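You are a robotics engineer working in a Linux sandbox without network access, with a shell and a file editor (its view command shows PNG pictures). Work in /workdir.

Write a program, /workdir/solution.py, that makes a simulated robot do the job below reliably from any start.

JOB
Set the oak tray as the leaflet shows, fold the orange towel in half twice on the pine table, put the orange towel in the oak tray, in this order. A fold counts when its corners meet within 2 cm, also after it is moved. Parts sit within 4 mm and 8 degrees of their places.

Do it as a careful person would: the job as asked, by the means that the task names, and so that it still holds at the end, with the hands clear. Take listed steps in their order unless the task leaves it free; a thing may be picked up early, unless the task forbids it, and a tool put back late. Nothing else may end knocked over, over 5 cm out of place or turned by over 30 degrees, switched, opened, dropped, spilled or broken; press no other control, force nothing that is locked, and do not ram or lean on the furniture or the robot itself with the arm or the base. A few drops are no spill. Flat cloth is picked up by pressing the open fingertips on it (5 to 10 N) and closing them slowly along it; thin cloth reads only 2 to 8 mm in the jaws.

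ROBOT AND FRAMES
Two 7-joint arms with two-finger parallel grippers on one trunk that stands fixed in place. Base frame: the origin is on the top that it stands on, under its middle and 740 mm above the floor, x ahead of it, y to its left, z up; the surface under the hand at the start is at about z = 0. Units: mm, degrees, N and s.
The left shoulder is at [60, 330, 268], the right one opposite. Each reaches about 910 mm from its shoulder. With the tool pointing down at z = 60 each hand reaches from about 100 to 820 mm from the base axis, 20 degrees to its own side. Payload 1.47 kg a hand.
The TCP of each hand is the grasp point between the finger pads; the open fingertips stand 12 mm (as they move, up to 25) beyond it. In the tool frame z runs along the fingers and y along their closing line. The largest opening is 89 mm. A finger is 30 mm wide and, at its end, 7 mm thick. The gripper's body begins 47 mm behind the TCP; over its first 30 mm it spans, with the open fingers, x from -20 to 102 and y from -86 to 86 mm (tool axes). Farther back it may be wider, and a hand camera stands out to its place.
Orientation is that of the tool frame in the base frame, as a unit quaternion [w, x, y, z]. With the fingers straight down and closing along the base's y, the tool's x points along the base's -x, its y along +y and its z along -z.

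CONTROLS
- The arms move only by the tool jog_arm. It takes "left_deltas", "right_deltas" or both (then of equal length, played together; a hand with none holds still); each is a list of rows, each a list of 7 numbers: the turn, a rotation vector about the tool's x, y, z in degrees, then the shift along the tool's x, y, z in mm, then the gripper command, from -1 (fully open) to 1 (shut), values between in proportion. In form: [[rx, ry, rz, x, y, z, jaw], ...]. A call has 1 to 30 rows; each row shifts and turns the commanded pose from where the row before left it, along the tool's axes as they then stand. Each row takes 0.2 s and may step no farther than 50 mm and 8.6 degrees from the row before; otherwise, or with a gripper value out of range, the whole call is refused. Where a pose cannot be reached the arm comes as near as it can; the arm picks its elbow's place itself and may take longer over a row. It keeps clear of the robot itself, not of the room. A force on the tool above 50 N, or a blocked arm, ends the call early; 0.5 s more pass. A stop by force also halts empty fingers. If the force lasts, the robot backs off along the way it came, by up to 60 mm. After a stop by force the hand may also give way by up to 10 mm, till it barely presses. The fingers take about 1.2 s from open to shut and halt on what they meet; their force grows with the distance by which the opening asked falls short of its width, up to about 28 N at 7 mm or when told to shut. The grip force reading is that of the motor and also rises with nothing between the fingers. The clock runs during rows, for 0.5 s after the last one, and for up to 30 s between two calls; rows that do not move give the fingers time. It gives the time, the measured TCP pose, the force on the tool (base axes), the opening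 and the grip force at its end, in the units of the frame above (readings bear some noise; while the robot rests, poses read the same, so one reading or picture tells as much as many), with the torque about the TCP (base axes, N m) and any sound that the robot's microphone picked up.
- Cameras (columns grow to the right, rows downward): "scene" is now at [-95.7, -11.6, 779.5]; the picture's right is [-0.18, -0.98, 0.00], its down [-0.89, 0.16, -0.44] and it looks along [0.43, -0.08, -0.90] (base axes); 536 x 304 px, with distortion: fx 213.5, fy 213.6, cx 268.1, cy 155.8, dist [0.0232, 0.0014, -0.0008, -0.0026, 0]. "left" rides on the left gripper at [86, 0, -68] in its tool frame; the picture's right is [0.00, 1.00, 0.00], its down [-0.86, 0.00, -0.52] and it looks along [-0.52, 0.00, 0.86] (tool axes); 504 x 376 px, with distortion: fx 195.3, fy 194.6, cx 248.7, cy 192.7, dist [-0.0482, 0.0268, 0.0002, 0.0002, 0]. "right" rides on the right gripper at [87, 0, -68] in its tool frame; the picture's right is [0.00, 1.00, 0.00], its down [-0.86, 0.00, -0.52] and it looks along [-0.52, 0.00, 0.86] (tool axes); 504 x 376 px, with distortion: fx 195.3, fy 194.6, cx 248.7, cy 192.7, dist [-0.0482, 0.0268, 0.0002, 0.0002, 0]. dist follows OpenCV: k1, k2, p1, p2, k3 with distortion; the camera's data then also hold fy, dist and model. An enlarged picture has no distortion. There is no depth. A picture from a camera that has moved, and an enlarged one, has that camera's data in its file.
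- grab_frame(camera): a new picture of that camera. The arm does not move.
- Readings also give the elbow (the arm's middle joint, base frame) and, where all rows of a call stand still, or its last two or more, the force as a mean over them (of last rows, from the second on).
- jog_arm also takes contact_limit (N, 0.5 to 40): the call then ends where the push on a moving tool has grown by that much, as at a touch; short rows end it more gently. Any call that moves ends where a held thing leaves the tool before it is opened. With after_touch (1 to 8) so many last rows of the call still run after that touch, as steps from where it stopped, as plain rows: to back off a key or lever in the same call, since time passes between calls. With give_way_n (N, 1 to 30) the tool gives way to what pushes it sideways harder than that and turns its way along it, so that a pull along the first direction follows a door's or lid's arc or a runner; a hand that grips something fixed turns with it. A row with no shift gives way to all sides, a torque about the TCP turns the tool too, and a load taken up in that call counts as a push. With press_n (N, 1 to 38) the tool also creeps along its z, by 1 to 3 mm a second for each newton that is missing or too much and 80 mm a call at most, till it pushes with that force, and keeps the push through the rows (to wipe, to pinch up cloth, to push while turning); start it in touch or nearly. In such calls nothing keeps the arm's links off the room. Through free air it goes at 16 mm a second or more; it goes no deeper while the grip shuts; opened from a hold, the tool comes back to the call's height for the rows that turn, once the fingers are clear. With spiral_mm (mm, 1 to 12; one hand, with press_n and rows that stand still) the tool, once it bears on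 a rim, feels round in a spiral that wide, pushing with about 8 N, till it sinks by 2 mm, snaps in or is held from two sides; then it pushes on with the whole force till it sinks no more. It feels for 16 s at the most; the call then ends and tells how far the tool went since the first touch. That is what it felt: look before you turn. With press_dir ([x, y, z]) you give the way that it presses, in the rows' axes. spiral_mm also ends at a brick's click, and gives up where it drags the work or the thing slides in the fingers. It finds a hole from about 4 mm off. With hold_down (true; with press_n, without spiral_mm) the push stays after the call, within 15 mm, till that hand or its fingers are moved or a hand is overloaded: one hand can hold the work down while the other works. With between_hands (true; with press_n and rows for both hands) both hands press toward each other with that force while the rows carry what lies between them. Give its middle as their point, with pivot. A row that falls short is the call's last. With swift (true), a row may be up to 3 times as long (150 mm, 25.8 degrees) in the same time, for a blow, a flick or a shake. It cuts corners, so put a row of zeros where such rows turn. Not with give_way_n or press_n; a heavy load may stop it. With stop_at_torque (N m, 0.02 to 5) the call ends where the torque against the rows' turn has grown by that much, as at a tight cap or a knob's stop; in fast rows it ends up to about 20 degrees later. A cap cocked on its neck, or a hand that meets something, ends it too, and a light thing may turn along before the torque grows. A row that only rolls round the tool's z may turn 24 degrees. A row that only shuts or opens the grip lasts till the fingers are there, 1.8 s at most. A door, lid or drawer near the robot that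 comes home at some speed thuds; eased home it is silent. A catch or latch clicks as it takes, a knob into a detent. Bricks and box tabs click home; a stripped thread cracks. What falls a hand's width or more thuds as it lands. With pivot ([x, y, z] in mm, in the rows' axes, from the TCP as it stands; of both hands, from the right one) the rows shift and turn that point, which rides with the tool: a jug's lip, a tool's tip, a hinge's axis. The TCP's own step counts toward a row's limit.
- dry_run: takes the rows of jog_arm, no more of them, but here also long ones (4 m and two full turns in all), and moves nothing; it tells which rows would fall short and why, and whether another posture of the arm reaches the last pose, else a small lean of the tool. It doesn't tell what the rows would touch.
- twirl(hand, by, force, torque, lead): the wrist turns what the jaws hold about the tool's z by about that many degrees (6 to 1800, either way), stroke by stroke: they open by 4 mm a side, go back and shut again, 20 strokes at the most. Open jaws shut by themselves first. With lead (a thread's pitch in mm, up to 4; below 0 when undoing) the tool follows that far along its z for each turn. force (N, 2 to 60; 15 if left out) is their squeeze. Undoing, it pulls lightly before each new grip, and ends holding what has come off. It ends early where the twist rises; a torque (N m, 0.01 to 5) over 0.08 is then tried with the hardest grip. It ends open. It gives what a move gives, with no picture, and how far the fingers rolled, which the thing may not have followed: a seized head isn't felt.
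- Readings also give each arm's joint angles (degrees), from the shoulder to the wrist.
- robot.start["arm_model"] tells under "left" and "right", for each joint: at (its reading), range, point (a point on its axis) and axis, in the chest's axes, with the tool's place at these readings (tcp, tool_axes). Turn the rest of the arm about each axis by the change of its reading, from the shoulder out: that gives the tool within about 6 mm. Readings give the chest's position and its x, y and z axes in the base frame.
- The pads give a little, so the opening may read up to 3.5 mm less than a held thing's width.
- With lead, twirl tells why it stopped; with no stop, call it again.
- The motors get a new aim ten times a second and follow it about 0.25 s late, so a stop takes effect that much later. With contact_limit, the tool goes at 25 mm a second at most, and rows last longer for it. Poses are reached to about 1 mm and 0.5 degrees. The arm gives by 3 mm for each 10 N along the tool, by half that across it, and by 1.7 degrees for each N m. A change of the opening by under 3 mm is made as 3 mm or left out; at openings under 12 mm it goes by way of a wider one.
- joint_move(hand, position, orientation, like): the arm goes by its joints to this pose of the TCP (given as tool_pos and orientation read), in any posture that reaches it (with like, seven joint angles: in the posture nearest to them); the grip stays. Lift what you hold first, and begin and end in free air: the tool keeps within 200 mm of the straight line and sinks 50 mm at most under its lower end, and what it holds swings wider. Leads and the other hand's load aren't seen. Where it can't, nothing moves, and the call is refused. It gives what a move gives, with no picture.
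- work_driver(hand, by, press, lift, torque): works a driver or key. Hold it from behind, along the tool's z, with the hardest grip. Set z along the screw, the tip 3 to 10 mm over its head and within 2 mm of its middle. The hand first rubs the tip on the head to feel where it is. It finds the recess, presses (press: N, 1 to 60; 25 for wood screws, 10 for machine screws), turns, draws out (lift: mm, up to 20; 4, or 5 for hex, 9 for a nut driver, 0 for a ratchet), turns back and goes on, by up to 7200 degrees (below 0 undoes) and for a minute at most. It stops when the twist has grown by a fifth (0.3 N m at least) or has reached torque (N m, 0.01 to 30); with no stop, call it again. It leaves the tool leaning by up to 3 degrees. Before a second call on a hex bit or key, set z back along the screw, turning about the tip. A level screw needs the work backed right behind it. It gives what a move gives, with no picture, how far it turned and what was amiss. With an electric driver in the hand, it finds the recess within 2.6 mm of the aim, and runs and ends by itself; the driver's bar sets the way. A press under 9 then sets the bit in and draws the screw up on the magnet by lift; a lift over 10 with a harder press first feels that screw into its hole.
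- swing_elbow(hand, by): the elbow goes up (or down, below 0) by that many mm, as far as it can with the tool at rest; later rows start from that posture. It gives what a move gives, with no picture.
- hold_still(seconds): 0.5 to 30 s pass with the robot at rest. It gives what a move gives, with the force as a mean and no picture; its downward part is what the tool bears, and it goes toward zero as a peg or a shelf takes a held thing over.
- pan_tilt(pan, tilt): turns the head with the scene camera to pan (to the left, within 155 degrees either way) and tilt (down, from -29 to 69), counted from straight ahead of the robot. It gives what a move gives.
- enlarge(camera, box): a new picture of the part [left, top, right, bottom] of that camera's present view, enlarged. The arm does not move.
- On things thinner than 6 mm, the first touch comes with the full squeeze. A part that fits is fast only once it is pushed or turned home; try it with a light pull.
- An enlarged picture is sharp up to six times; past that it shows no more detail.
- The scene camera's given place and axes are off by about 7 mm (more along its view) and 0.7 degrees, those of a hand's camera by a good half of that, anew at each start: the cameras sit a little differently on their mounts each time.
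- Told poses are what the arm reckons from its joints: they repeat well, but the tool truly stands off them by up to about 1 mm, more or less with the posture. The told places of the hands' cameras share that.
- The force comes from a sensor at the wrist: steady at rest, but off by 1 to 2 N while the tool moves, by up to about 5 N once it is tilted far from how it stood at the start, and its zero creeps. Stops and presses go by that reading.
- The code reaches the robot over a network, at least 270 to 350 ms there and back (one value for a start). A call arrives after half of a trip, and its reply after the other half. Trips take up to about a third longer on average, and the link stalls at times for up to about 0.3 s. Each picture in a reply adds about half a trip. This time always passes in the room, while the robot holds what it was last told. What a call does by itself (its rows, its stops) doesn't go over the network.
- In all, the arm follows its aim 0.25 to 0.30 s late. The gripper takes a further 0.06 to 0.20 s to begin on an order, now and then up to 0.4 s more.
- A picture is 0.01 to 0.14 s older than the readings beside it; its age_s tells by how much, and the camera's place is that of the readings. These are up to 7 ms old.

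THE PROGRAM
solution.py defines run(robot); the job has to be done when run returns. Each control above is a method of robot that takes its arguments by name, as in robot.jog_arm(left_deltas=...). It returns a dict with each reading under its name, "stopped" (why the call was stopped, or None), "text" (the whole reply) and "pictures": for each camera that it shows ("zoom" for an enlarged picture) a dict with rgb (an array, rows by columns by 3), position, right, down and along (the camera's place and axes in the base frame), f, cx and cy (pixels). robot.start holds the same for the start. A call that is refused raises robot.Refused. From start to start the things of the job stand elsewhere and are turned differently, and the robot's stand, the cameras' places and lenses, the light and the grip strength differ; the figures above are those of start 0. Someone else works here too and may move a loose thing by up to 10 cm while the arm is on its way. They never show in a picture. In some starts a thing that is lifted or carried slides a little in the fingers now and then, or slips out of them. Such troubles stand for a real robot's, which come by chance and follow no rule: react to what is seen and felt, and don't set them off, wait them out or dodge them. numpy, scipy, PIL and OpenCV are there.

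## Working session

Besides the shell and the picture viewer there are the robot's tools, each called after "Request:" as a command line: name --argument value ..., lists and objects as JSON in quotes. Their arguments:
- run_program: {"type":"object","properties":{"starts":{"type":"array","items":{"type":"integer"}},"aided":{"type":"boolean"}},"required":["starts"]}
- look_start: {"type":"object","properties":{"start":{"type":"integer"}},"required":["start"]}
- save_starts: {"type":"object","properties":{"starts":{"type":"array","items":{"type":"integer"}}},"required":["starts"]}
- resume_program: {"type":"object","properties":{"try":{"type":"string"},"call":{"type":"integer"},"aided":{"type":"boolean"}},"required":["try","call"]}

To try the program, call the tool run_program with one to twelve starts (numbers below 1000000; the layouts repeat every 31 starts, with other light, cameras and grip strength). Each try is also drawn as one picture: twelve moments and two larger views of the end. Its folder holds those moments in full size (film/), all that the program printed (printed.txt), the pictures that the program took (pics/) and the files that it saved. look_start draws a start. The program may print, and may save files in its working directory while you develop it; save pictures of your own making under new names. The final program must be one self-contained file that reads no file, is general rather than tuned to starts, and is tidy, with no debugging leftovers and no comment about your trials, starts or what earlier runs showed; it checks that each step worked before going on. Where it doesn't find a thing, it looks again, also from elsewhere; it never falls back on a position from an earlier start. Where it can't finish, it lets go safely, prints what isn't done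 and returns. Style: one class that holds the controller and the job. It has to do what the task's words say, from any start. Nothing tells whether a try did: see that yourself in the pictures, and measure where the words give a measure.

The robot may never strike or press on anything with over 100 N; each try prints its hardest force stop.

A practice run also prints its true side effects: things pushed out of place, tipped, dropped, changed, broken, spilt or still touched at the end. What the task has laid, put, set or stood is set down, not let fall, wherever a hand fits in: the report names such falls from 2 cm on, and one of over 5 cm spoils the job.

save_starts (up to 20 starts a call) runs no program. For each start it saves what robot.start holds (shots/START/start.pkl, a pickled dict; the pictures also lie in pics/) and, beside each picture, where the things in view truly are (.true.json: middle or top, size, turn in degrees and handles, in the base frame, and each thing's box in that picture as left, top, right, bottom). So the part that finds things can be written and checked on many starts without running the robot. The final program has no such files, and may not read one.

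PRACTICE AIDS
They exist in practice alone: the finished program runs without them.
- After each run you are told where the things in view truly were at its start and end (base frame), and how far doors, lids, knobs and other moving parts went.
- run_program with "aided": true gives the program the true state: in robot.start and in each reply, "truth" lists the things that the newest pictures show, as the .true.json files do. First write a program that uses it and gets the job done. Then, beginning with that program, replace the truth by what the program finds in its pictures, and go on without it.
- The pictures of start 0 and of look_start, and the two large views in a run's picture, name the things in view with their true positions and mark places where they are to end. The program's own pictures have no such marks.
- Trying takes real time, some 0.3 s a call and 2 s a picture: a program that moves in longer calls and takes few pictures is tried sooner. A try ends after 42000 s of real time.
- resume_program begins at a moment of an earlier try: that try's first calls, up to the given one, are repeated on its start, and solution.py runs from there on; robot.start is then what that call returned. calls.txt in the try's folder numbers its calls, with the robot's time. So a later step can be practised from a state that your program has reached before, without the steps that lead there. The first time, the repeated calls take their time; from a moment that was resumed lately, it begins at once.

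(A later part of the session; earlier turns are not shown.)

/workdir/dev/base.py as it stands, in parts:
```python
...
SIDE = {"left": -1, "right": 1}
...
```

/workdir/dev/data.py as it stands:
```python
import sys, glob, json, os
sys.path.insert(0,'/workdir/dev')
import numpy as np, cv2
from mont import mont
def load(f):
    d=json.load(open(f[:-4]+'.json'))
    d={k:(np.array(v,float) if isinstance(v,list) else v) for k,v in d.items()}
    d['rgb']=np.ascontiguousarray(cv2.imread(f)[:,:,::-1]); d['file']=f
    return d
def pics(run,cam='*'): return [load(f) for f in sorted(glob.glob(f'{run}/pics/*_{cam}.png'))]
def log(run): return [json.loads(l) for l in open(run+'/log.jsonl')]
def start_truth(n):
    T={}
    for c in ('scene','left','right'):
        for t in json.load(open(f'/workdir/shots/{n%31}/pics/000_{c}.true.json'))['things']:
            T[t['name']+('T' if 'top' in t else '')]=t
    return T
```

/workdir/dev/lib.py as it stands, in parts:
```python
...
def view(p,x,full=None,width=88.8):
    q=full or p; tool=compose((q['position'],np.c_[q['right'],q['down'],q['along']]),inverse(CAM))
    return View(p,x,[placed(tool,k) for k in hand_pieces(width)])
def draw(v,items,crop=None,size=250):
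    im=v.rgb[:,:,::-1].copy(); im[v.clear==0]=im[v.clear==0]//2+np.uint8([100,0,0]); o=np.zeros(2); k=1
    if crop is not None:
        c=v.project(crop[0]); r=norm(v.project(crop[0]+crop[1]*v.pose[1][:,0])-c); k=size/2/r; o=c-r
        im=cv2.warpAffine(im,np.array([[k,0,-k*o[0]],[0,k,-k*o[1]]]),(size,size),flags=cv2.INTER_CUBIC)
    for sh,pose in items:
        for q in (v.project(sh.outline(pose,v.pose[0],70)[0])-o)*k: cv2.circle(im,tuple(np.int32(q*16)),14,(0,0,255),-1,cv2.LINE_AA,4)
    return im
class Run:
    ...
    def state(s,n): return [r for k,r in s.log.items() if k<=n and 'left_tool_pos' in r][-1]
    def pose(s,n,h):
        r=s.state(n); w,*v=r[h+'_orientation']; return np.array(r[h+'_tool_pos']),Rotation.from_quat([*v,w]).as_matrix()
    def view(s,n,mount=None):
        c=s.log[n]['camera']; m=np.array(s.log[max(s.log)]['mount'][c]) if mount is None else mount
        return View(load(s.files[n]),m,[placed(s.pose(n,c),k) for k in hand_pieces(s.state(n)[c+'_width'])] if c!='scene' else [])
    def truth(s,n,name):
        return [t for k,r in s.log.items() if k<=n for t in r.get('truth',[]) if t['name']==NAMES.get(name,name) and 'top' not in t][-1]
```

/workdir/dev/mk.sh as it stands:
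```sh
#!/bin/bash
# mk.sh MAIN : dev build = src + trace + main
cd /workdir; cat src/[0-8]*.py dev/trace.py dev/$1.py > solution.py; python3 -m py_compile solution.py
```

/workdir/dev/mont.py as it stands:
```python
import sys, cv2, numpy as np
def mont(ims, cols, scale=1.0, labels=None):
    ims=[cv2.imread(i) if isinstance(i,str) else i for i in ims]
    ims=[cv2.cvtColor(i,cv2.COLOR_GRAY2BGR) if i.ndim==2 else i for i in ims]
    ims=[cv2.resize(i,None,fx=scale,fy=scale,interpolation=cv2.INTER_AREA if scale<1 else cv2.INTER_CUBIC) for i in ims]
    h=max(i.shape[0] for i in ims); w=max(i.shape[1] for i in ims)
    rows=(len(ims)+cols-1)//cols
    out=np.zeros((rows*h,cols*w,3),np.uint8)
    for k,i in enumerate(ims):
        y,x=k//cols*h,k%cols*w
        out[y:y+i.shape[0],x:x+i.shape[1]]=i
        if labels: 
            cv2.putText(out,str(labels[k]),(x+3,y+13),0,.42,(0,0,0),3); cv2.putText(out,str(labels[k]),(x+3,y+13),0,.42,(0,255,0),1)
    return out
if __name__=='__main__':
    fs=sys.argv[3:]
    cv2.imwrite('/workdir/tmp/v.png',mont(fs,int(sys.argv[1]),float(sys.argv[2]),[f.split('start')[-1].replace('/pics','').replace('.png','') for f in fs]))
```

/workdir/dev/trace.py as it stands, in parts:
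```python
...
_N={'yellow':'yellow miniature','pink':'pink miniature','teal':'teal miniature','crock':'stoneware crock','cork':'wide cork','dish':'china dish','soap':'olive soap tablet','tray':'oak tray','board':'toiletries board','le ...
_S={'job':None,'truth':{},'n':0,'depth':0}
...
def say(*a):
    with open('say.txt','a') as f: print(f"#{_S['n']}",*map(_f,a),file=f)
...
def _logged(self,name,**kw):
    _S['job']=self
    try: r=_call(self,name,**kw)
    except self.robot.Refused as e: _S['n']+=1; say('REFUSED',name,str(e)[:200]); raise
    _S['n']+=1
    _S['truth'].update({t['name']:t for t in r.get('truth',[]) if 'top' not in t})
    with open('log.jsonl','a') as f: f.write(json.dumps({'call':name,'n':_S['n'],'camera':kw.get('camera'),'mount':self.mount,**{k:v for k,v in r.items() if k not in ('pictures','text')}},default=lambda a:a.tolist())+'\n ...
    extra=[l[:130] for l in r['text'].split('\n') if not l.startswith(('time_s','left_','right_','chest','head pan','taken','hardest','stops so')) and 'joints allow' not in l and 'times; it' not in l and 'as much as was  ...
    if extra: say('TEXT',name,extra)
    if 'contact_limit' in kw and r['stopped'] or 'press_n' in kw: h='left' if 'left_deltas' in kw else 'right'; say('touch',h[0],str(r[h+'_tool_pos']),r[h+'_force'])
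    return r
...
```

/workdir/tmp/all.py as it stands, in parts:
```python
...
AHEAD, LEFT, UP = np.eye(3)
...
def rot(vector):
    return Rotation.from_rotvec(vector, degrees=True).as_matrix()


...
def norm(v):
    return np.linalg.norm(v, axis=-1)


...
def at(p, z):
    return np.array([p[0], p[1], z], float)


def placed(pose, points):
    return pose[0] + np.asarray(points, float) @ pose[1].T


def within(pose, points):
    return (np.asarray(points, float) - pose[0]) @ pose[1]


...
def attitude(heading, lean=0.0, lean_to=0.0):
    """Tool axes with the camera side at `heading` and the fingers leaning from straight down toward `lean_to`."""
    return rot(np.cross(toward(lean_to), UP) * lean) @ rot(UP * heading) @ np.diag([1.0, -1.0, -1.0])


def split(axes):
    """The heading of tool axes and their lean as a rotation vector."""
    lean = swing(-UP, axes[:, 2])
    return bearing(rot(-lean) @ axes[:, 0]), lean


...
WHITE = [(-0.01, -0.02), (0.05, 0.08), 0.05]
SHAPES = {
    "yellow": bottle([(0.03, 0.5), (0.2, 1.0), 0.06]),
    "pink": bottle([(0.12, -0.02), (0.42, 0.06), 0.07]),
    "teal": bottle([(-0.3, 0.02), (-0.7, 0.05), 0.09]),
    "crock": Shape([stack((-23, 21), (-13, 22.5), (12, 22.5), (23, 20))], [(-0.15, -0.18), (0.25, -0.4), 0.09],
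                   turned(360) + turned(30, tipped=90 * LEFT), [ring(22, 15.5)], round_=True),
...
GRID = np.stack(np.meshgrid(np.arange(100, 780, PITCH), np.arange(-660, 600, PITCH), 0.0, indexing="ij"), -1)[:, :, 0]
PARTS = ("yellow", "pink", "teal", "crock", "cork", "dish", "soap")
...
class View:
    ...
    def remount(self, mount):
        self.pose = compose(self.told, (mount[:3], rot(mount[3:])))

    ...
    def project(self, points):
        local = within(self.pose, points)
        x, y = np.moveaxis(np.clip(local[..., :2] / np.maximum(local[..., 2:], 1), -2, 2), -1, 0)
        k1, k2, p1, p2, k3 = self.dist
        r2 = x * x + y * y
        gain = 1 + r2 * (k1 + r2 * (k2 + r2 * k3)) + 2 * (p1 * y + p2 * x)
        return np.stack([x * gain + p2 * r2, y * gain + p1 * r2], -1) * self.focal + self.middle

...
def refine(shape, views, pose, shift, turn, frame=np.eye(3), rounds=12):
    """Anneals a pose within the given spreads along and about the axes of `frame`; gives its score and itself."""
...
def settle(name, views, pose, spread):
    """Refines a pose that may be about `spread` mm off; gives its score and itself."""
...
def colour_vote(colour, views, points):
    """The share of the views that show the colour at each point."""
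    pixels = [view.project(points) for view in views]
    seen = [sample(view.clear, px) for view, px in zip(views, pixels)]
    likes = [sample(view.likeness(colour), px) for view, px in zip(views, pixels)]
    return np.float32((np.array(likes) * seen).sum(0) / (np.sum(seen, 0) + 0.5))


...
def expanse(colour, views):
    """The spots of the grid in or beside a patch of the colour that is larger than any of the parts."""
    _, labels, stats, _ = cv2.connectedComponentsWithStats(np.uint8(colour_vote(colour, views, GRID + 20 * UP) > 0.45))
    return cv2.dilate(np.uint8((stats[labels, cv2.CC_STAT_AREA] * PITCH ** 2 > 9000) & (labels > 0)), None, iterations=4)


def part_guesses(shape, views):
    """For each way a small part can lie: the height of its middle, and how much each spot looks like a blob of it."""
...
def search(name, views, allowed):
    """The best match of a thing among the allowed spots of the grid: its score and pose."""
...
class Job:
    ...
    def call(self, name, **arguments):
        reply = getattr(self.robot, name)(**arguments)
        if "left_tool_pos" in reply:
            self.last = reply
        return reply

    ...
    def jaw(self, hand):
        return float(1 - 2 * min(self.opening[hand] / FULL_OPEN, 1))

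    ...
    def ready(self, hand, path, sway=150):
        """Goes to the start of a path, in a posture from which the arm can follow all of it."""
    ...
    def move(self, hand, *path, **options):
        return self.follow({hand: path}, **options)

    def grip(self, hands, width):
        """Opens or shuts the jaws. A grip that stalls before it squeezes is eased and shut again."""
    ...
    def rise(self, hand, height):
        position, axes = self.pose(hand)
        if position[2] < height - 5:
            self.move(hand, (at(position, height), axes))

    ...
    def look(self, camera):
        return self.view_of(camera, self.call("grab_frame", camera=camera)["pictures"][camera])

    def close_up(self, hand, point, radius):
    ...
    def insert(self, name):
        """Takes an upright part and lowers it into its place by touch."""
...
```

View /workdir/tmp/v.png

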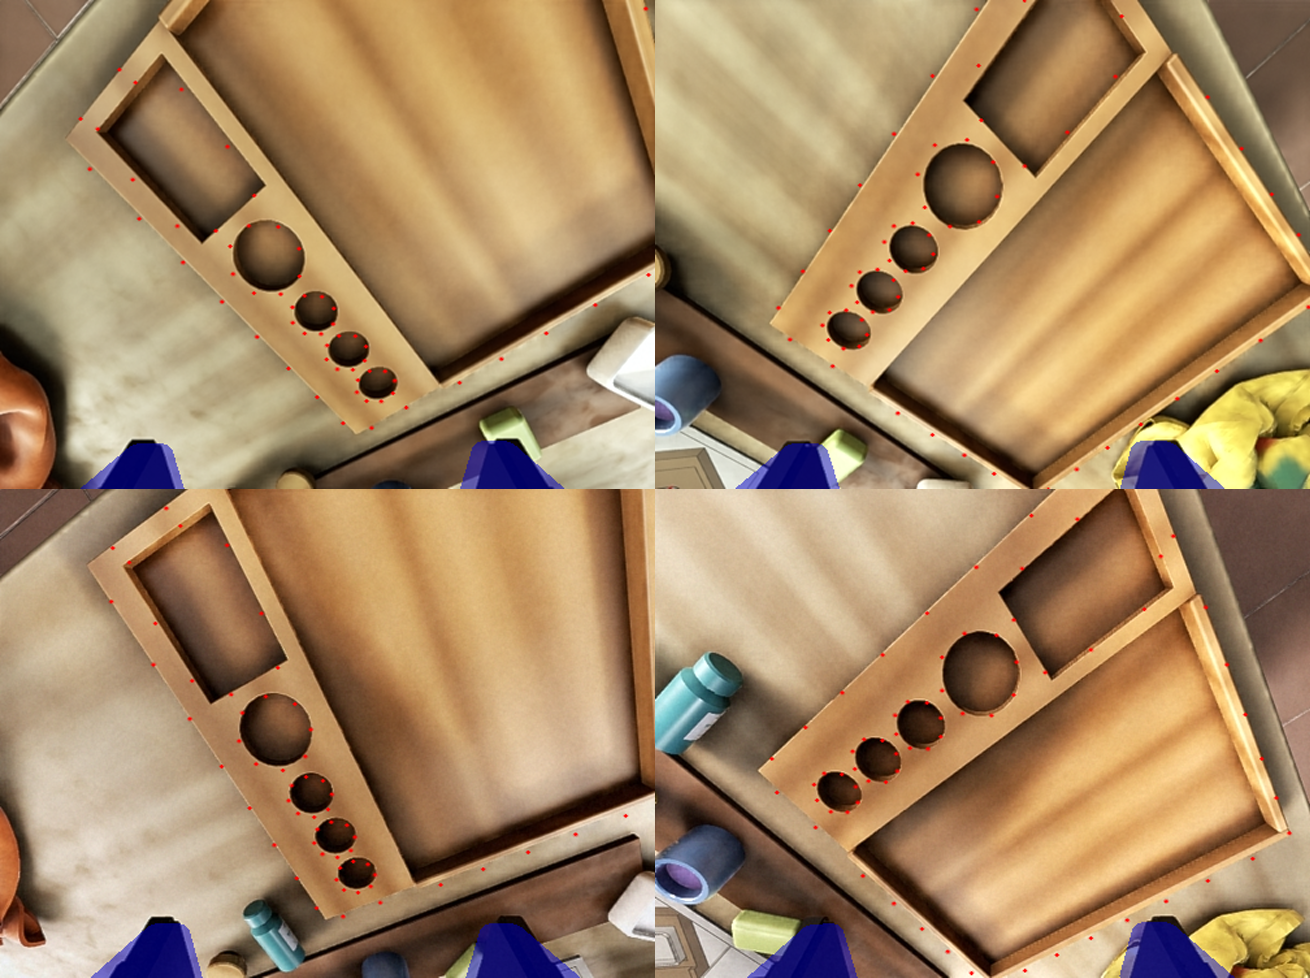

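```bash
cd /workdir; cat > tmp/t2.py <<'E'
import sys; sys.path.insert(0,'dev')
from lib import *
import re
for d in ('031_start57','031_start74'):
    R=Run(d); obs=[]
    for l in open(R.d+'/say.txt'):
        m=re.match(r'#(\d+) (search|refine) (\w+) (\S+)',l)
        if m and 24<int(m[1])<183 and m[3] in ('yellow','pink','teal','crock','tray') and float(m[4])>.45:
            n=int(m[1])
            ks=[k for k in R.files if k<=n][-(2 if m[2]=='search' else 1):]
            for k in ks:
                if R.log[k]['camera']!='right' or R.state(k)['right_gripper_force']>15 and m[3]!='tray': continue
                t=R.truth(k,m[3]); 
                if t['tilt']>1: continue
                v=R.view(k); P=(np.array(t['centre'])-(12*UP if m[3]=='tray' else 0),rot(UP*t['yaw']))
                s,p=refine(SHAPES[m[3]],[v],P,[3,3,0],[0,0,.3],rounds=20)
                c=[92,0,18] if m[3]=='tray' else [0,0,0]
                obs.append((k,m[3],v,placed(P,c),v.project(placed(p,c)),split(R.pose(k,'right')[1])[0],R.pose(k,'right')[0]))
    def res(x):
        out=[]
        for k,n,v,c,px,h,tp in obs:
            v.remount(x); out.append((v.project(c)-px)/v.focal*within(v.pose,c)[2])
        return np.array(out)
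    x0=np.array(R.log[100]['mount']['right']); x=least_squares(lambda x:np.r_[res(x).ravel(),x[:3]/20,x[3:]/2],x0).x
    np.set_printoptions(precision=2); print(d,x0,x); np.set_printoptions(precision=1)
    for o,a,b in list(zip(obs,res(x0),res(x)))[:22]: print(o[0],o[1],int(o[5]),o[6].astype(int),a,b)
    print(obs[0][2].told[1].T@R.pose(obs[0][0],'right')[1])
E
python3 tmp/t2.py
```

```text
031_start57 [-0.02 -0.15  4.41 -0.42  0.27  0.09] [ 0.78 -1.24  1.47 -0.79 -0.11 -0.96]
26 tray -33 [ 551 -212  199] [-2.3  2.2] [-0.1  1.7]
28 tray 46 [ 555 -237  200] [-2.6 -1.6] [ 0.1 -1.6]
30 yellow 61 [422  25 150] [-1.   0.1] [-0.4 -0.3]
32 yellow -17 [432  -4 150] [-0.8  0.3] [-0.3 -0. ]
34 yellow 14 [407   3 160] [-1.   0.3] [0.1 0.3]
36 yellow 15 [408   2 108] [-0.9  0.6] [-0.6  0.5]
43 tray 108 [ 458 -198  105] [ 1.2 -2.1] [ 0.1 -0.6]
49 tray 45 [ 555 -236  199] [-2.9 -1.4] [-0.2 -1.4]
51 tray -34 [ 551 -212  200] [-2.4  2.6] [-0.2  2.1]
53 yellow -30 [ 481 -210  150] [-0.   0.1] [ 0.5 -0.3]
55 yellow 49 [ 477 -180  150] [-0.4 -2.8] [ 0.1 -3.2]
57 tray 46 [ 555 -238  200] [-2.6 -1.7] [ 0.1 -1.7]
59 tray -34 [ 551 -211  199] [-2.3  2.6] [-0.2  2.1]
61 pink -12 [358  60 150] [-0.7  1.1] [-0.2  0.7]
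63 pink 67 [344  89 149] [-0.8  0.1] [-0.4 -0.3]
66 pink 30 [335  66 159] [-0.9  0.6] [0.1 0.6]
68 pink 30 [335  66 117] [-0.8  0.8] [-0.5  0.7]
81 tray 46 [ 555 -237  200] [-2.6 -1.5] [ 0.1 -1.5]
83 tray -34 [ 551 -212  200] [-2.4  2.4] [-0.2  1.9]
85 pink -31 [ 520 -209  150] [-0.9  0.3] [-0.4 -0.1]
87 pink 48 [ 515 -176  148] [-1.2 -2.6] [-0.8 -3. ]
89 tray 46 [ 554 -237  200] [-2.5 -1.7] [ 0.2 -1.6]
[[-0.   1.  -0. ]
 [-0.9 -0.  -0.5]
 [-0.5 -0.   0.9]]
031_start74 [-2.04  0.62 -0.18 -0.52 -0.09  0.18] [-1.2   1.27 -2.6  -0.74 -0.4   0.25]
26 tray -27 [558 -80 199] [-0.9  2.2] [-0.1  1.1]
28 tray 52 [ 563 -105  199] [-1.   0.5] [-0.5 -0.2]
30 yellow 65 [356  59 149] [-0.9  2.3] [-0.6  0.7]
32 yellow -14 [371  28 150] [0.4 1.9] [0.7 0.4]
36 yellow 0 [346  36 114] [-0.4  2. ] [-0.3  0.7]
43 tray 88 [467 -55 104] [0.2 0.3] [-0.8 -1.1]
49 tray 52 [ 562 -105  199] [-0.9  0.4] [-0.4 -0.3]
51 tray -27 [557 -81 201] [-0.8  1.8] [-0.1  0.7]
53 yellow -22 [492 -65 149] [0.2 1.7] [0.5 0.2]
55 yellow 56 [482 -34 149] [-0.9  0.7] [-0.6 -0.8]
57 tray 52 [ 563 -105  200] [-1.   0.6] [-0.5 -0.1]
59 tray -27 [557 -80 200] [-1.2  1.8] [-0.4  0.7]
75 tray 52 [ 564 -108  202] [-0.5  0.4] [ 0.  -0.3]
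78 tray -27 [556 -80 200] [-1.   1.2] [-0.2  0.1]
81 tray -27 [555 -80 200] [-0.9  1.1] [-0.1  0. ]
83 tray 52 [ 563 -104  199] [0.1 0.6] [ 0.6 -0.2]
86 tray 52 [ 560 -105  199] [-0.3  0.4] [ 0.2 -0.3]
88 tray -27 [555 -79 199] [-0.9  1.1] [-0.1 -0. ]
91 tray -27 [556 -80 200] [-0.5  1.4] [0.2 0.3]
93 tray 52 [ 562 -104  200] [-0.1  0.3] [ 0.4 -0.4]
96 tray 52 [ 562 -104  200] [0.3 0.5] [ 0.8 -0.3]
98 tray -27 [556 -80 200] [-1.   1.1] [-0.3  0.1]
[[-0.   1.   0. ]
 [-0.9  0.  -0.5]
 [-0.5 -0.   0.9]]
```

```bash
cd /workdir; cat > tmp/t3.py <<'E'
import sys; sys.path.insert(0,'dev')
from lib import *
R=Run('031_start74'); ks=[k for k in R.files if k<=24]
vs=[R.view(k) for k in ks if R.log[k]['camera']=='right'][2:]+[R.view(k) for k in ks if R.log[k]['camera']=='left'][3:5]
t=R.truth(24,'dish'); P=(np.array(t['centre']),rot(UP*t['yaw']))
print(settle('dish',vs,P,3),settle('dish',vs,(P[0],P[1]@rot(UP*90)),3))
vote=list(part_guesses(SHAPES['dish'],vs))[0][2]; e=expanse(WHITE,vs)
ims=[draw(v,[(SHAPES['dish'],P)]) for v in vs[:7]]+[cv2.resize(np.uint8(np.clip(x,0,1)*255)[::-1,::-1],None,fx=1.6,fy=1.6) for x in (vote*2,e*.3+.7*colour_vote(WHITE,vs,GRID+20*UP))]
cv2.imwrite('tmp/v.png',mont(ims,3,.8))
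E
python3 tmp/t3.py
```

```text
Traceback (most recent call last):
  File "/workdir/tmp/t3.py", line 4, in <module>
    vs=[R.view(k) for k in ks if R.log[k]['camera']=='right'][2:]+[R.view(k) for k in ks if R.log[k]['camera']=='left'][3:5]
        ~~~~~~^^^
  File "/workdir/dev/lib.py", line 31, in view
    return View(load(s.files[n]),m,[placed(s.pose(n,c),k) for k in hand_pieces(s.state(n)[c+'_width'])] if c!='scene' else [])
                                                                               ~~~~~~~^^^
  File "/workdir/dev/lib.py", line 26, in state
    def state(s,n): return [r for k,r in s.log.items() if k<=n and 'left_tool_pos' in r][-1]
                           ~~~~~~~~~~~~~~~~~~~~~~~~~~~~~~~~~~~~~~~~~~~~~~~~~~~~~~~~~~~~~^^^^
IndexError: list index out of range
```

View /workdir/tmp/v.png

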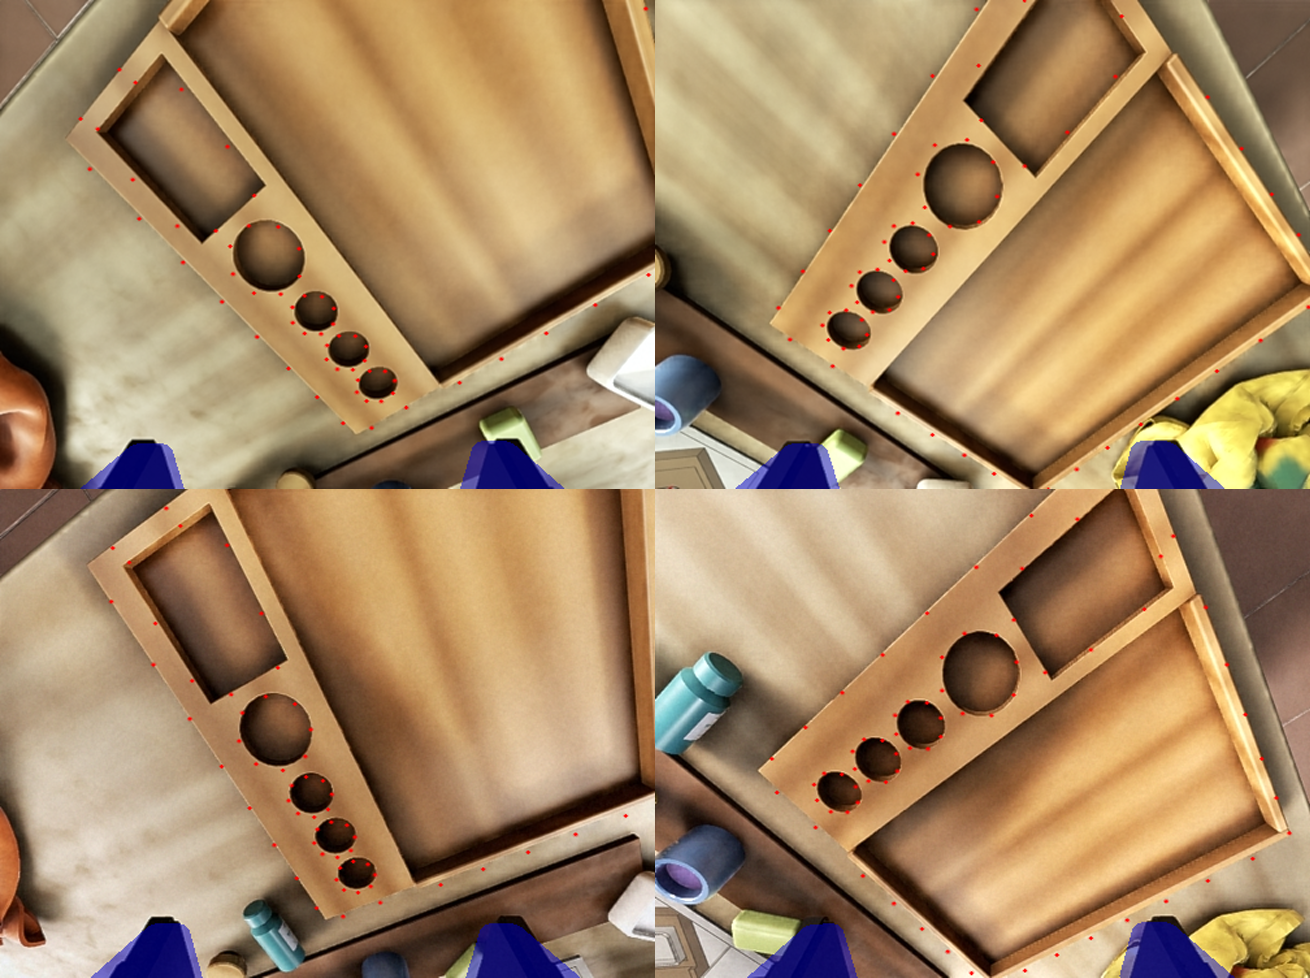

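```bash
cd /workdir; rm tmp/v.png; sed -i 's/if k<=24\]/if 2<k<=24]/; s/\]\[2:\]+/][1:]+/; s/\[3:5\]/[2:4]/' tmp/t3.py; python3 tmp/t3.py 2>&1 | tail -8
```

```text
(np.float64(0.3713291789708512), (array([ 313.6, -274.7,   18.2]), array([[ 0.7,  0.7, -0. ],
       [-0.7,  0.7, -0.2],
       [-0.1,  0.1,  1. ]]))) (np.float64(0.24619548943392028), (array([ 327.9, -276.1,   18.8]), array([[ 0.7, -0.8,  0. ],
       [ 0.8,  0.7,  0. ],
       [ 0. ,  0. ,  1. ]])))
```

View /workdir/tmp/v.png

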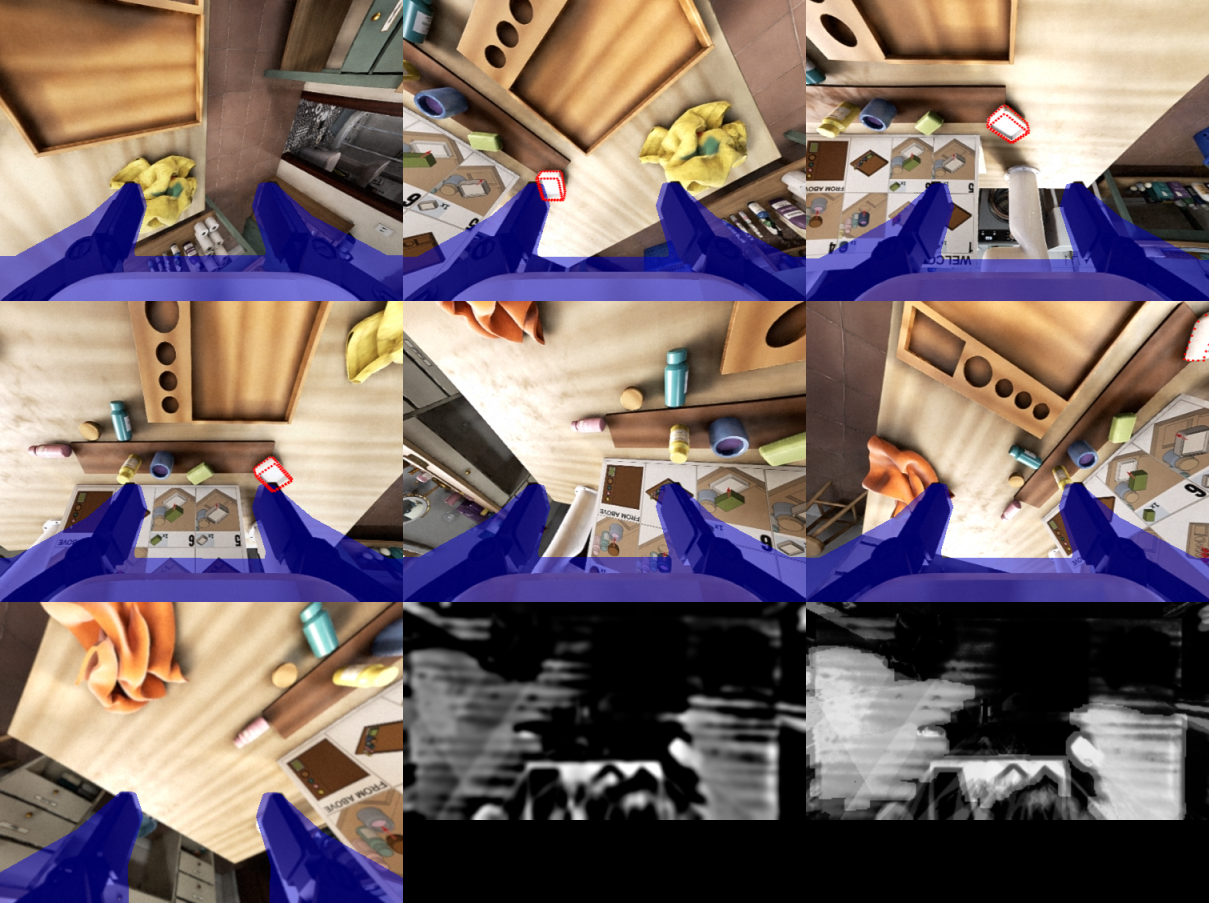

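```bash
cd /workdir; rm tmp/v.png; cat > tmp/t4.py <<'E'
import sys; sys.path.insert(0,'dev')
from lib import *
R=Run('031_start57'); print(R.truth(200,'cork'),R.truth(200,'crock'))
ims=[]
for k in (196,198,200,202):
    v=R.view(k); c=np.array(R.truth(k,'cork')['centre']); ims.append(draw(v,[],(c,45),300))
print(search('cork',[R.view(196),R.view(198)],norm(GRID-at(c,0))<110))
cv2.imwrite('tmp/v.png',mont(ims,4,1))
E
python3 tmp/t4.py 2>&1 | tail
```

```text
{'name': 'wide cork', 'centre': [586.0, -189.0, 55.0], 'size': [38.0, 38.0, 21.0], 'yaw': -59.0, 'tilt': 0, 'foot_top_z': [44.0, 65.0]} {'name': 'stoneware crock', 'centre': [586.0, -189.0, 29.0], 'size': [46.0, 46.0, 46.0], 'yaw': 6.0, 'tilt': 0, 'foot_top_z': [6.0, 52.0]}
(np.float64(0.5084099769592285), (array([ 584. , -188.6,   49.7]), array([[ 1. ,  0. ,  0.1],
       [ 0. ,  1. , -0.1],
       [-0.1,  0.1,  1. ]])))
```

View /workdir/tmp/v.png

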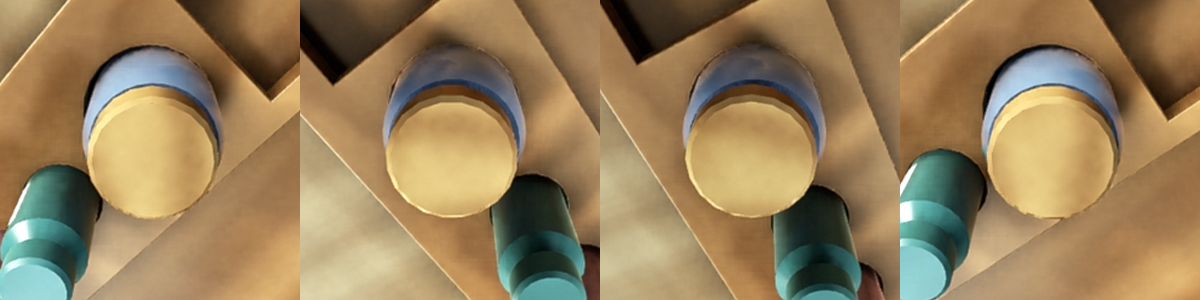

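```bash
cd /workdir; cat >> dev/trace.py <<'E'
def boot(robot,run=None):
    j=Job(robot); j.look('scene'); j.look('right'); j.look('left')
    for n,full in _N.items():
        t=_S['truth'].get(full)
        if t: j.where[n]=(np.array(t['centre'])*[1,1,n in PARTS],rot(UP*(t['yaw']-90*(n in('board','leaflet')))))
    return j
E
cat > dev/m_x.py <<'E'
@guarded
def run(robot):
    j=boot(robot); c=j.where['cork'][0]
    def side():
        A=attitude(90,35,-90); j.ready('right',[(c+[0,25,110],A),(c+[0,20,50],A)]); j.move('right',(c+[0,20,50],A)); j.close_up('right',c,45); say(str(_S['truth']['wide cork']))
    j.grip(['right'],88); side(); j.grip(['right'],8)
    j.move('right',(c+[0,0,80],attitude(90)),(c+[0,0,45],attitude(90)))
    j.move('right',(c+[0,0,25],attitude(90)),contact_limit=3,step=2)
    for f in (10,35):
        j.call('jog_arm',right_deltas=[[0]*6+[j.jaw('right')]]*12,press_n=f); j.look('scene'); say(str(_S['truth']['wide cork']))
    j.rise('right',130); j.grip(['right'],88); side()
E
dev/mk.sh m_x; sed -n 192,196p runs/031_start57/calls.txt | cut -c1-100
```

```text
192 378.6 s jog_arm
193 380.4 s jog_arm
194 382.1 s jog_arm
195 385.5 s jog_arm
196 385.8 s enlarge
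```

Request:
resume_program --try "031_start57" --call 194 --aided true

```text
start 57: the program ran to its end; ended at 382 s after 0 calls; force stops 0; side effects: none; picture: runs/032_start57/film.png
truly, at the start (base frame, mm): oak tray middle [572.0, -280.0, 12.0], turned 94.0 degrees; teal miniature middle [345.0, -9.0, 44.0], turned 90.0 degrees; pink miniature middle [334.0, 67.0, 44.0], turned -172.0 degrees; yellow miniature middle [408.0, 4.0, 36.0], turned -87.0 degrees; stoneware crock middle [328.0, -136.0, 31.0], turned -160.0 degrees; wide cork middle [397.0, -72.0, 15.0], turned 176.0 degrees; china dish middle [357.0, -378.0, 19.0], turned 119.0 degrees; olive soap tablet middle [345.0, -264.0, 19.0], turned 90.0 degrees; orange towel middle [610.0, 153.0, 20.0], its own corners [[618.0, 221.0, 3.0], [491.0, 137.0, 12.0], [665.0, 87.0, 3.0], [683.0, 190.0, 4.0]], 31% lying open; pine table top [340.0, -110.0, 0.0], turned -90.0 degrees; oak tray top [575.0, -318.0, 6.0], turned 94.0 degrees; toiletries board middle [345.0, -150.0, 4.0], turned 90.0 degrees; oak tray leaflet middle [175.0, -27.0, 133.0], turned 91.0 degrees
truly, at the end (base frame, mm): oak tray middle [571.0, -280.0, 12.0], turned 94.0 degrees; teal miniature middle [535.0, -191.0, 42.0], turned -115.0 degrees; pink miniature middle [496.0, -194.0, 42.0], turned -22.0 degrees; yellow miniature middle [459.0, -197.0, 42.0], turned 9.0 degrees; stoneware crock middle [586.0, -189.0, 29.0], turned 6.0 degrees; wide cork middle [586.0, -189.0, 55.0], turned -59.0 degrees; china dish middle [357.0, -378.0, 19.0], turned 119.0 degrees; olive soap tablet middle [345.0, -264.0, 19.0], turned 90.0 degrees; orange towel middle [610.0, 153.0, 20.0], its own corners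 [[618.0, 221.0, 3.0], [491.0, 137.0, 12.0], [665.0, 87.0, 3.0], [683.0, 190.0, 4.0]], 31% lying open; pine table top [340.0, -110.0, 0.0], turned -90.0 degrees; oak tray top [573.0, -317.0, 6.0], turned 94.0 degrees; toiletries board middle [345.0, -150.0, 4.0], turned 90.0 degrees; yellow t-shirt middle [606.0, -542.0, 31.0], its own corners (two of the hem, then the upper outer ends) [[574.0, -553.0, 9.0], [600.0, -560.0, 1.0], [664.0, -628.0, 1.0], [579.0, -442.0, 2.0]], the middle of its top edge [649.0, -525.0, 2.0], 22% lying open; oak tray leaflet middle [175.0, -27.0, 133.0], turned 91.0 degrees
```

```bash
cd /workdir; rm tmp/v.png; cut -c1-200 runs/032*/say.txt; python3 dev/mont.py 2 1 runs/032*/pics/*zoom.png
```

```text
#0 CRASH Traceback (most recent call last):
  File "solution.py", line 949, in run
    try: main(robot)
         ~~~~^^^^^^^
  File "solution.py", line 960, in run
    j=boot(robot); c=j.where['cork'][0]
  File "solution.py", line 953, in boot
    j=Job(robot); j.look('scene'); j.look('right'); j.look('left')
  File "solution.py", line 542, in __init__
    self.lens = {hand: View(robot.start["pictures"][hand], np.zeros(6)) for hand in SIDE}
                            ~~~~~~~~~~~~~~~~~~~~~~~^^^^^^
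KeyError: 'left'
[ WARN:0@0.035] global loadsave.cpp:275 findDecoder imread_('runs/032*/pics/*zoom.png'): can't open/read file: check file path/integrity
Traceback (most recent call last):
  File "/workdir/dev/mont.py", line 17, in <module>
    cv2.imwrite('/workdir/tmp/v.png',mont(fs,int(sys.argv[1]),float(sys.argv[2]),[f.split('start')[-1].replace('/pics','').replace('.png','') for f in fs]))
                                     ~~~~^^^^^^^^^^^^^^^^^^^^^^^^^^^^^^^^^^^^^^^^^^^^^^^^^^^^^^^^^^^^^^^^^^^^^^^^^^^^^^^^^^^^^^^^^^^^^^^^^^^^^^^^^^^^^^^^^^
  File "/workdir/dev/mont.py", line 4, in mont
    ims=[cv2.cvtColor(i,cv2.COLOR_GRAY2BGR) if i.ndim==2 else i for i in ims]
                                               ^^^^^^
AttributeError: 'NoneType' object has no attribute 'ndim'
```

View /workdir/tmp/v.png

```text
The path /workdir/tmp/v.png does not exist. Please provide a valid path.
```

```bash
cd /workdir; grep -n "arm_model" dev/base.py dev/e5.py | head -3; python3 - <<'E'
s=open('dev/trace.py').read()
s=s[:s.index('def boot(')]+'''def boot(robot):
    import base64,zlib
    robot.start['pictures']={h:robot.grab_frame(camera=h)['pictures'][h] for h in SIDE}; _S['n']+=2
    for h in SIDE: open('log.jsonl','a').write(json.dumps({'call':'grab_frame','n':1+(h=='right'),'camera':h,**{k:v for k,v in robot.start.items() if k.startswith(('left_','right_'))}})+'\\n')
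    j=Job(robot); j.look('scene')
    if _STATE:
        st=pickle.loads(zlib.decompress(base64.b64decode(_STATE)))
        for a in j.arms.values(): a.leaflet=st['sheet']
        j.__dict__.update(st)
    else:
        for n,full in _N.items():
            t=_S['truth'].get(full)
            if t: j.where[n]=(np.array(t['centre'])*[1,1,n in PARTS],rot(UP*(t['yaw']-90*(n in('board','leaflet')))))
    return j
'''
s=s.replace("    extra=[l[:130]","    pickle.dump((_S['n'],dict({k:v for k,v in self.__dict__.items() if k not in ('robot','last','arms','lens')},sheet=self.arms['left'].leaflet)),open('states.pkl','ab'))\n    extra=[l[:130]")
open('dev/trace.py','w').write(s)
E
cat > dev/mk.sh <<'E'
#!/bin/bash
# mk.sh MAIN [RUN N] : dev build = src + trace + main (+ the job's state at my call number N of RUN, for boot())
cd /workdir; rm -f tmp/v.png; cat src/[0-8]*.py dev/trace.py dev/$1.py > solution.py
python3 - $2 $3 >> solution.py <<'P'
import sys,pickle,zlib,base64
st=None
if len(sys.argv)>2:
    f=open(f'runs/{sys.argv[1]}/states.pkl','rb')
    while True:
        try: n,s=pickle.load(f)
        except EOFError: break
        if n>int(sys.argv[2]): break
    st=base64.b64encode(zlib.compress(pickle.dumps(s)))
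print('_STATE=',st)
P
python3 -m py_compile solution.py
E
dev/mk.sh m_x
```

```text
(no output)
```

Request:
resume_program --try "031_start57" --call 194 --aided true

```text
start 57: the program ran to its end; ended at 413 s after 19 calls; force stops 0; side effects: none; picture: runs/033_start57/film.png
truly, at the start (base frame, mm): oak tray middle [572.0, -280.0, 12.0], turned 94.0 degrees; teal miniature middle [345.0, -9.0, 44.0], turned 90.0 degrees; pink miniature middle [334.0, 67.0, 44.0], turned -172.0 degrees; yellow miniature middle [408.0, 4.0, 36.0], turned -87.0 degrees; stoneware crock middle [328.0, -136.0, 31.0], turned -160.0 degrees; wide cork middle [397.0, -72.0, 15.0], turned 176.0 degrees; china dish middle [357.0, -378.0, 19.0], turned 119.0 degrees; olive soap tablet middle [345.0, -264.0, 19.0], turned 90.0 degrees; orange towel middle [610.0, 153.0, 20.0], its own corners [[618.0, 221.0, 3.0], [491.0, 137.0, 12.0], [665.0, 87.0, 3.0], [683.0, 190.0, 4.0]], 31% lying open; pine table top [340.0, -110.0, 0.0], turned -90.0 degrees; oak tray top [575.0, -318.0, 6.0], turned 94.0 degrees; toiletries board middle [345.0, -150.0, 4.0], turned 90.0 degrees; oak tray leaflet middle [175.0, -27.0, 133.0], turned 91.0 degrees
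truly, at the end (base frame, mm): oak tray middle [572.0, -279.0, 12.0], turned 94.0 degrees; teal miniature middle [536.0, -191.0, 42.0], turned -115.0 degrees; pink miniature middle [497.0, -193.0, 42.0], turned -22.0 degrees; yellow miniature middle [460.0, -196.0, 42.0], turned 9.0 degrees; stoneware crock middle [587.0, -189.0, 29.0], turned 6.0 degrees; wide cork middle [587.0, -188.0, 55.0], turned -60.0 degrees; china dish middle [357.0, -378.0, 19.0], turned 119.0 degrees; olive soap tablet middle [345.0, -264.0, 19.0], turned 90.0 degrees; orange towel middle [610.0, 153.0, 20.0], its own corners [[618.0, 221.0, 3.0], [491.0, 137.0, 12.0], [665.0, 87.0, 3.0], [683.0, 190.0, 4.0]], 31% lying open; pine table top [340.0, -110.0, 0.0], turned -90.0 degrees; oak tray top [574.0, -317.0, 6.0], turned 94.0 degrees; toiletries board middle [345.0, -150.0, 4.0], turned 90.0 degrees; yellow t-shirt middle [606.0, -542.0, 31.0], its own corners (two of the hem, then the upper outer ends) [[574.0, -553.0, 9.0], [600.0, -560.0, 1.0], [664.0, -628.0, 1.0], [579.0, -442.0, 2.0]], the middle of its top edge [649.0, -525.0, 2.0], 22% lying open; oak tray leaflet middle [175.0, -27.0, 133.0], turned 91.0 degrees
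```

```bash
cd /workdir; cut -c1-200 runs/033*/say.txt; python3 dev/mont.py 2 1 runs/033*/pics/*zoom.png
```

```text
#7 {'name': 'wide cork', 'centre': [586.0, -189.0, 55.0], 'size': [38.0, 38.0, 21.0], 'yaw': -59.0, 'tilt': 0, 'foot_top_z': [44.0, 65.0]}
#10 touch r [586.3, -189.3, 90.1] [-.40,.10,.60]
#11 touch r [587.4, -189.1, 89.9] [-4.0,-1.5,10.7]
#12 {'name': 'wide cork', 'centre': [586.0, -189.0, 54.0], 'size': [38.0, 38.0, 21.0], 'yaw': -59.0, 'tilt': 0, 'foot_top_z': [44.0, 65.0]}
#13 touch r [588.6, -188.0, 89.5] [-15.8,-4.1,36]
#14 {'name': 'wide cork', 'centre': [588.0, -188.0, 55.0], 'size': [38.0, 38.0, 21.0], 'yaw': -60.0, 'tilt': 1, 'foot_top_z': [44.0, 65.0]}
#19 {'name': 'wide cork', 'centre': [587.0, -188.0, 55.0], 'size': [38.0, 38.0, 21.0], 'yaw': -60.0, 'tilt': 0, 'foot_top_z': [44.0, 65.0]}
```

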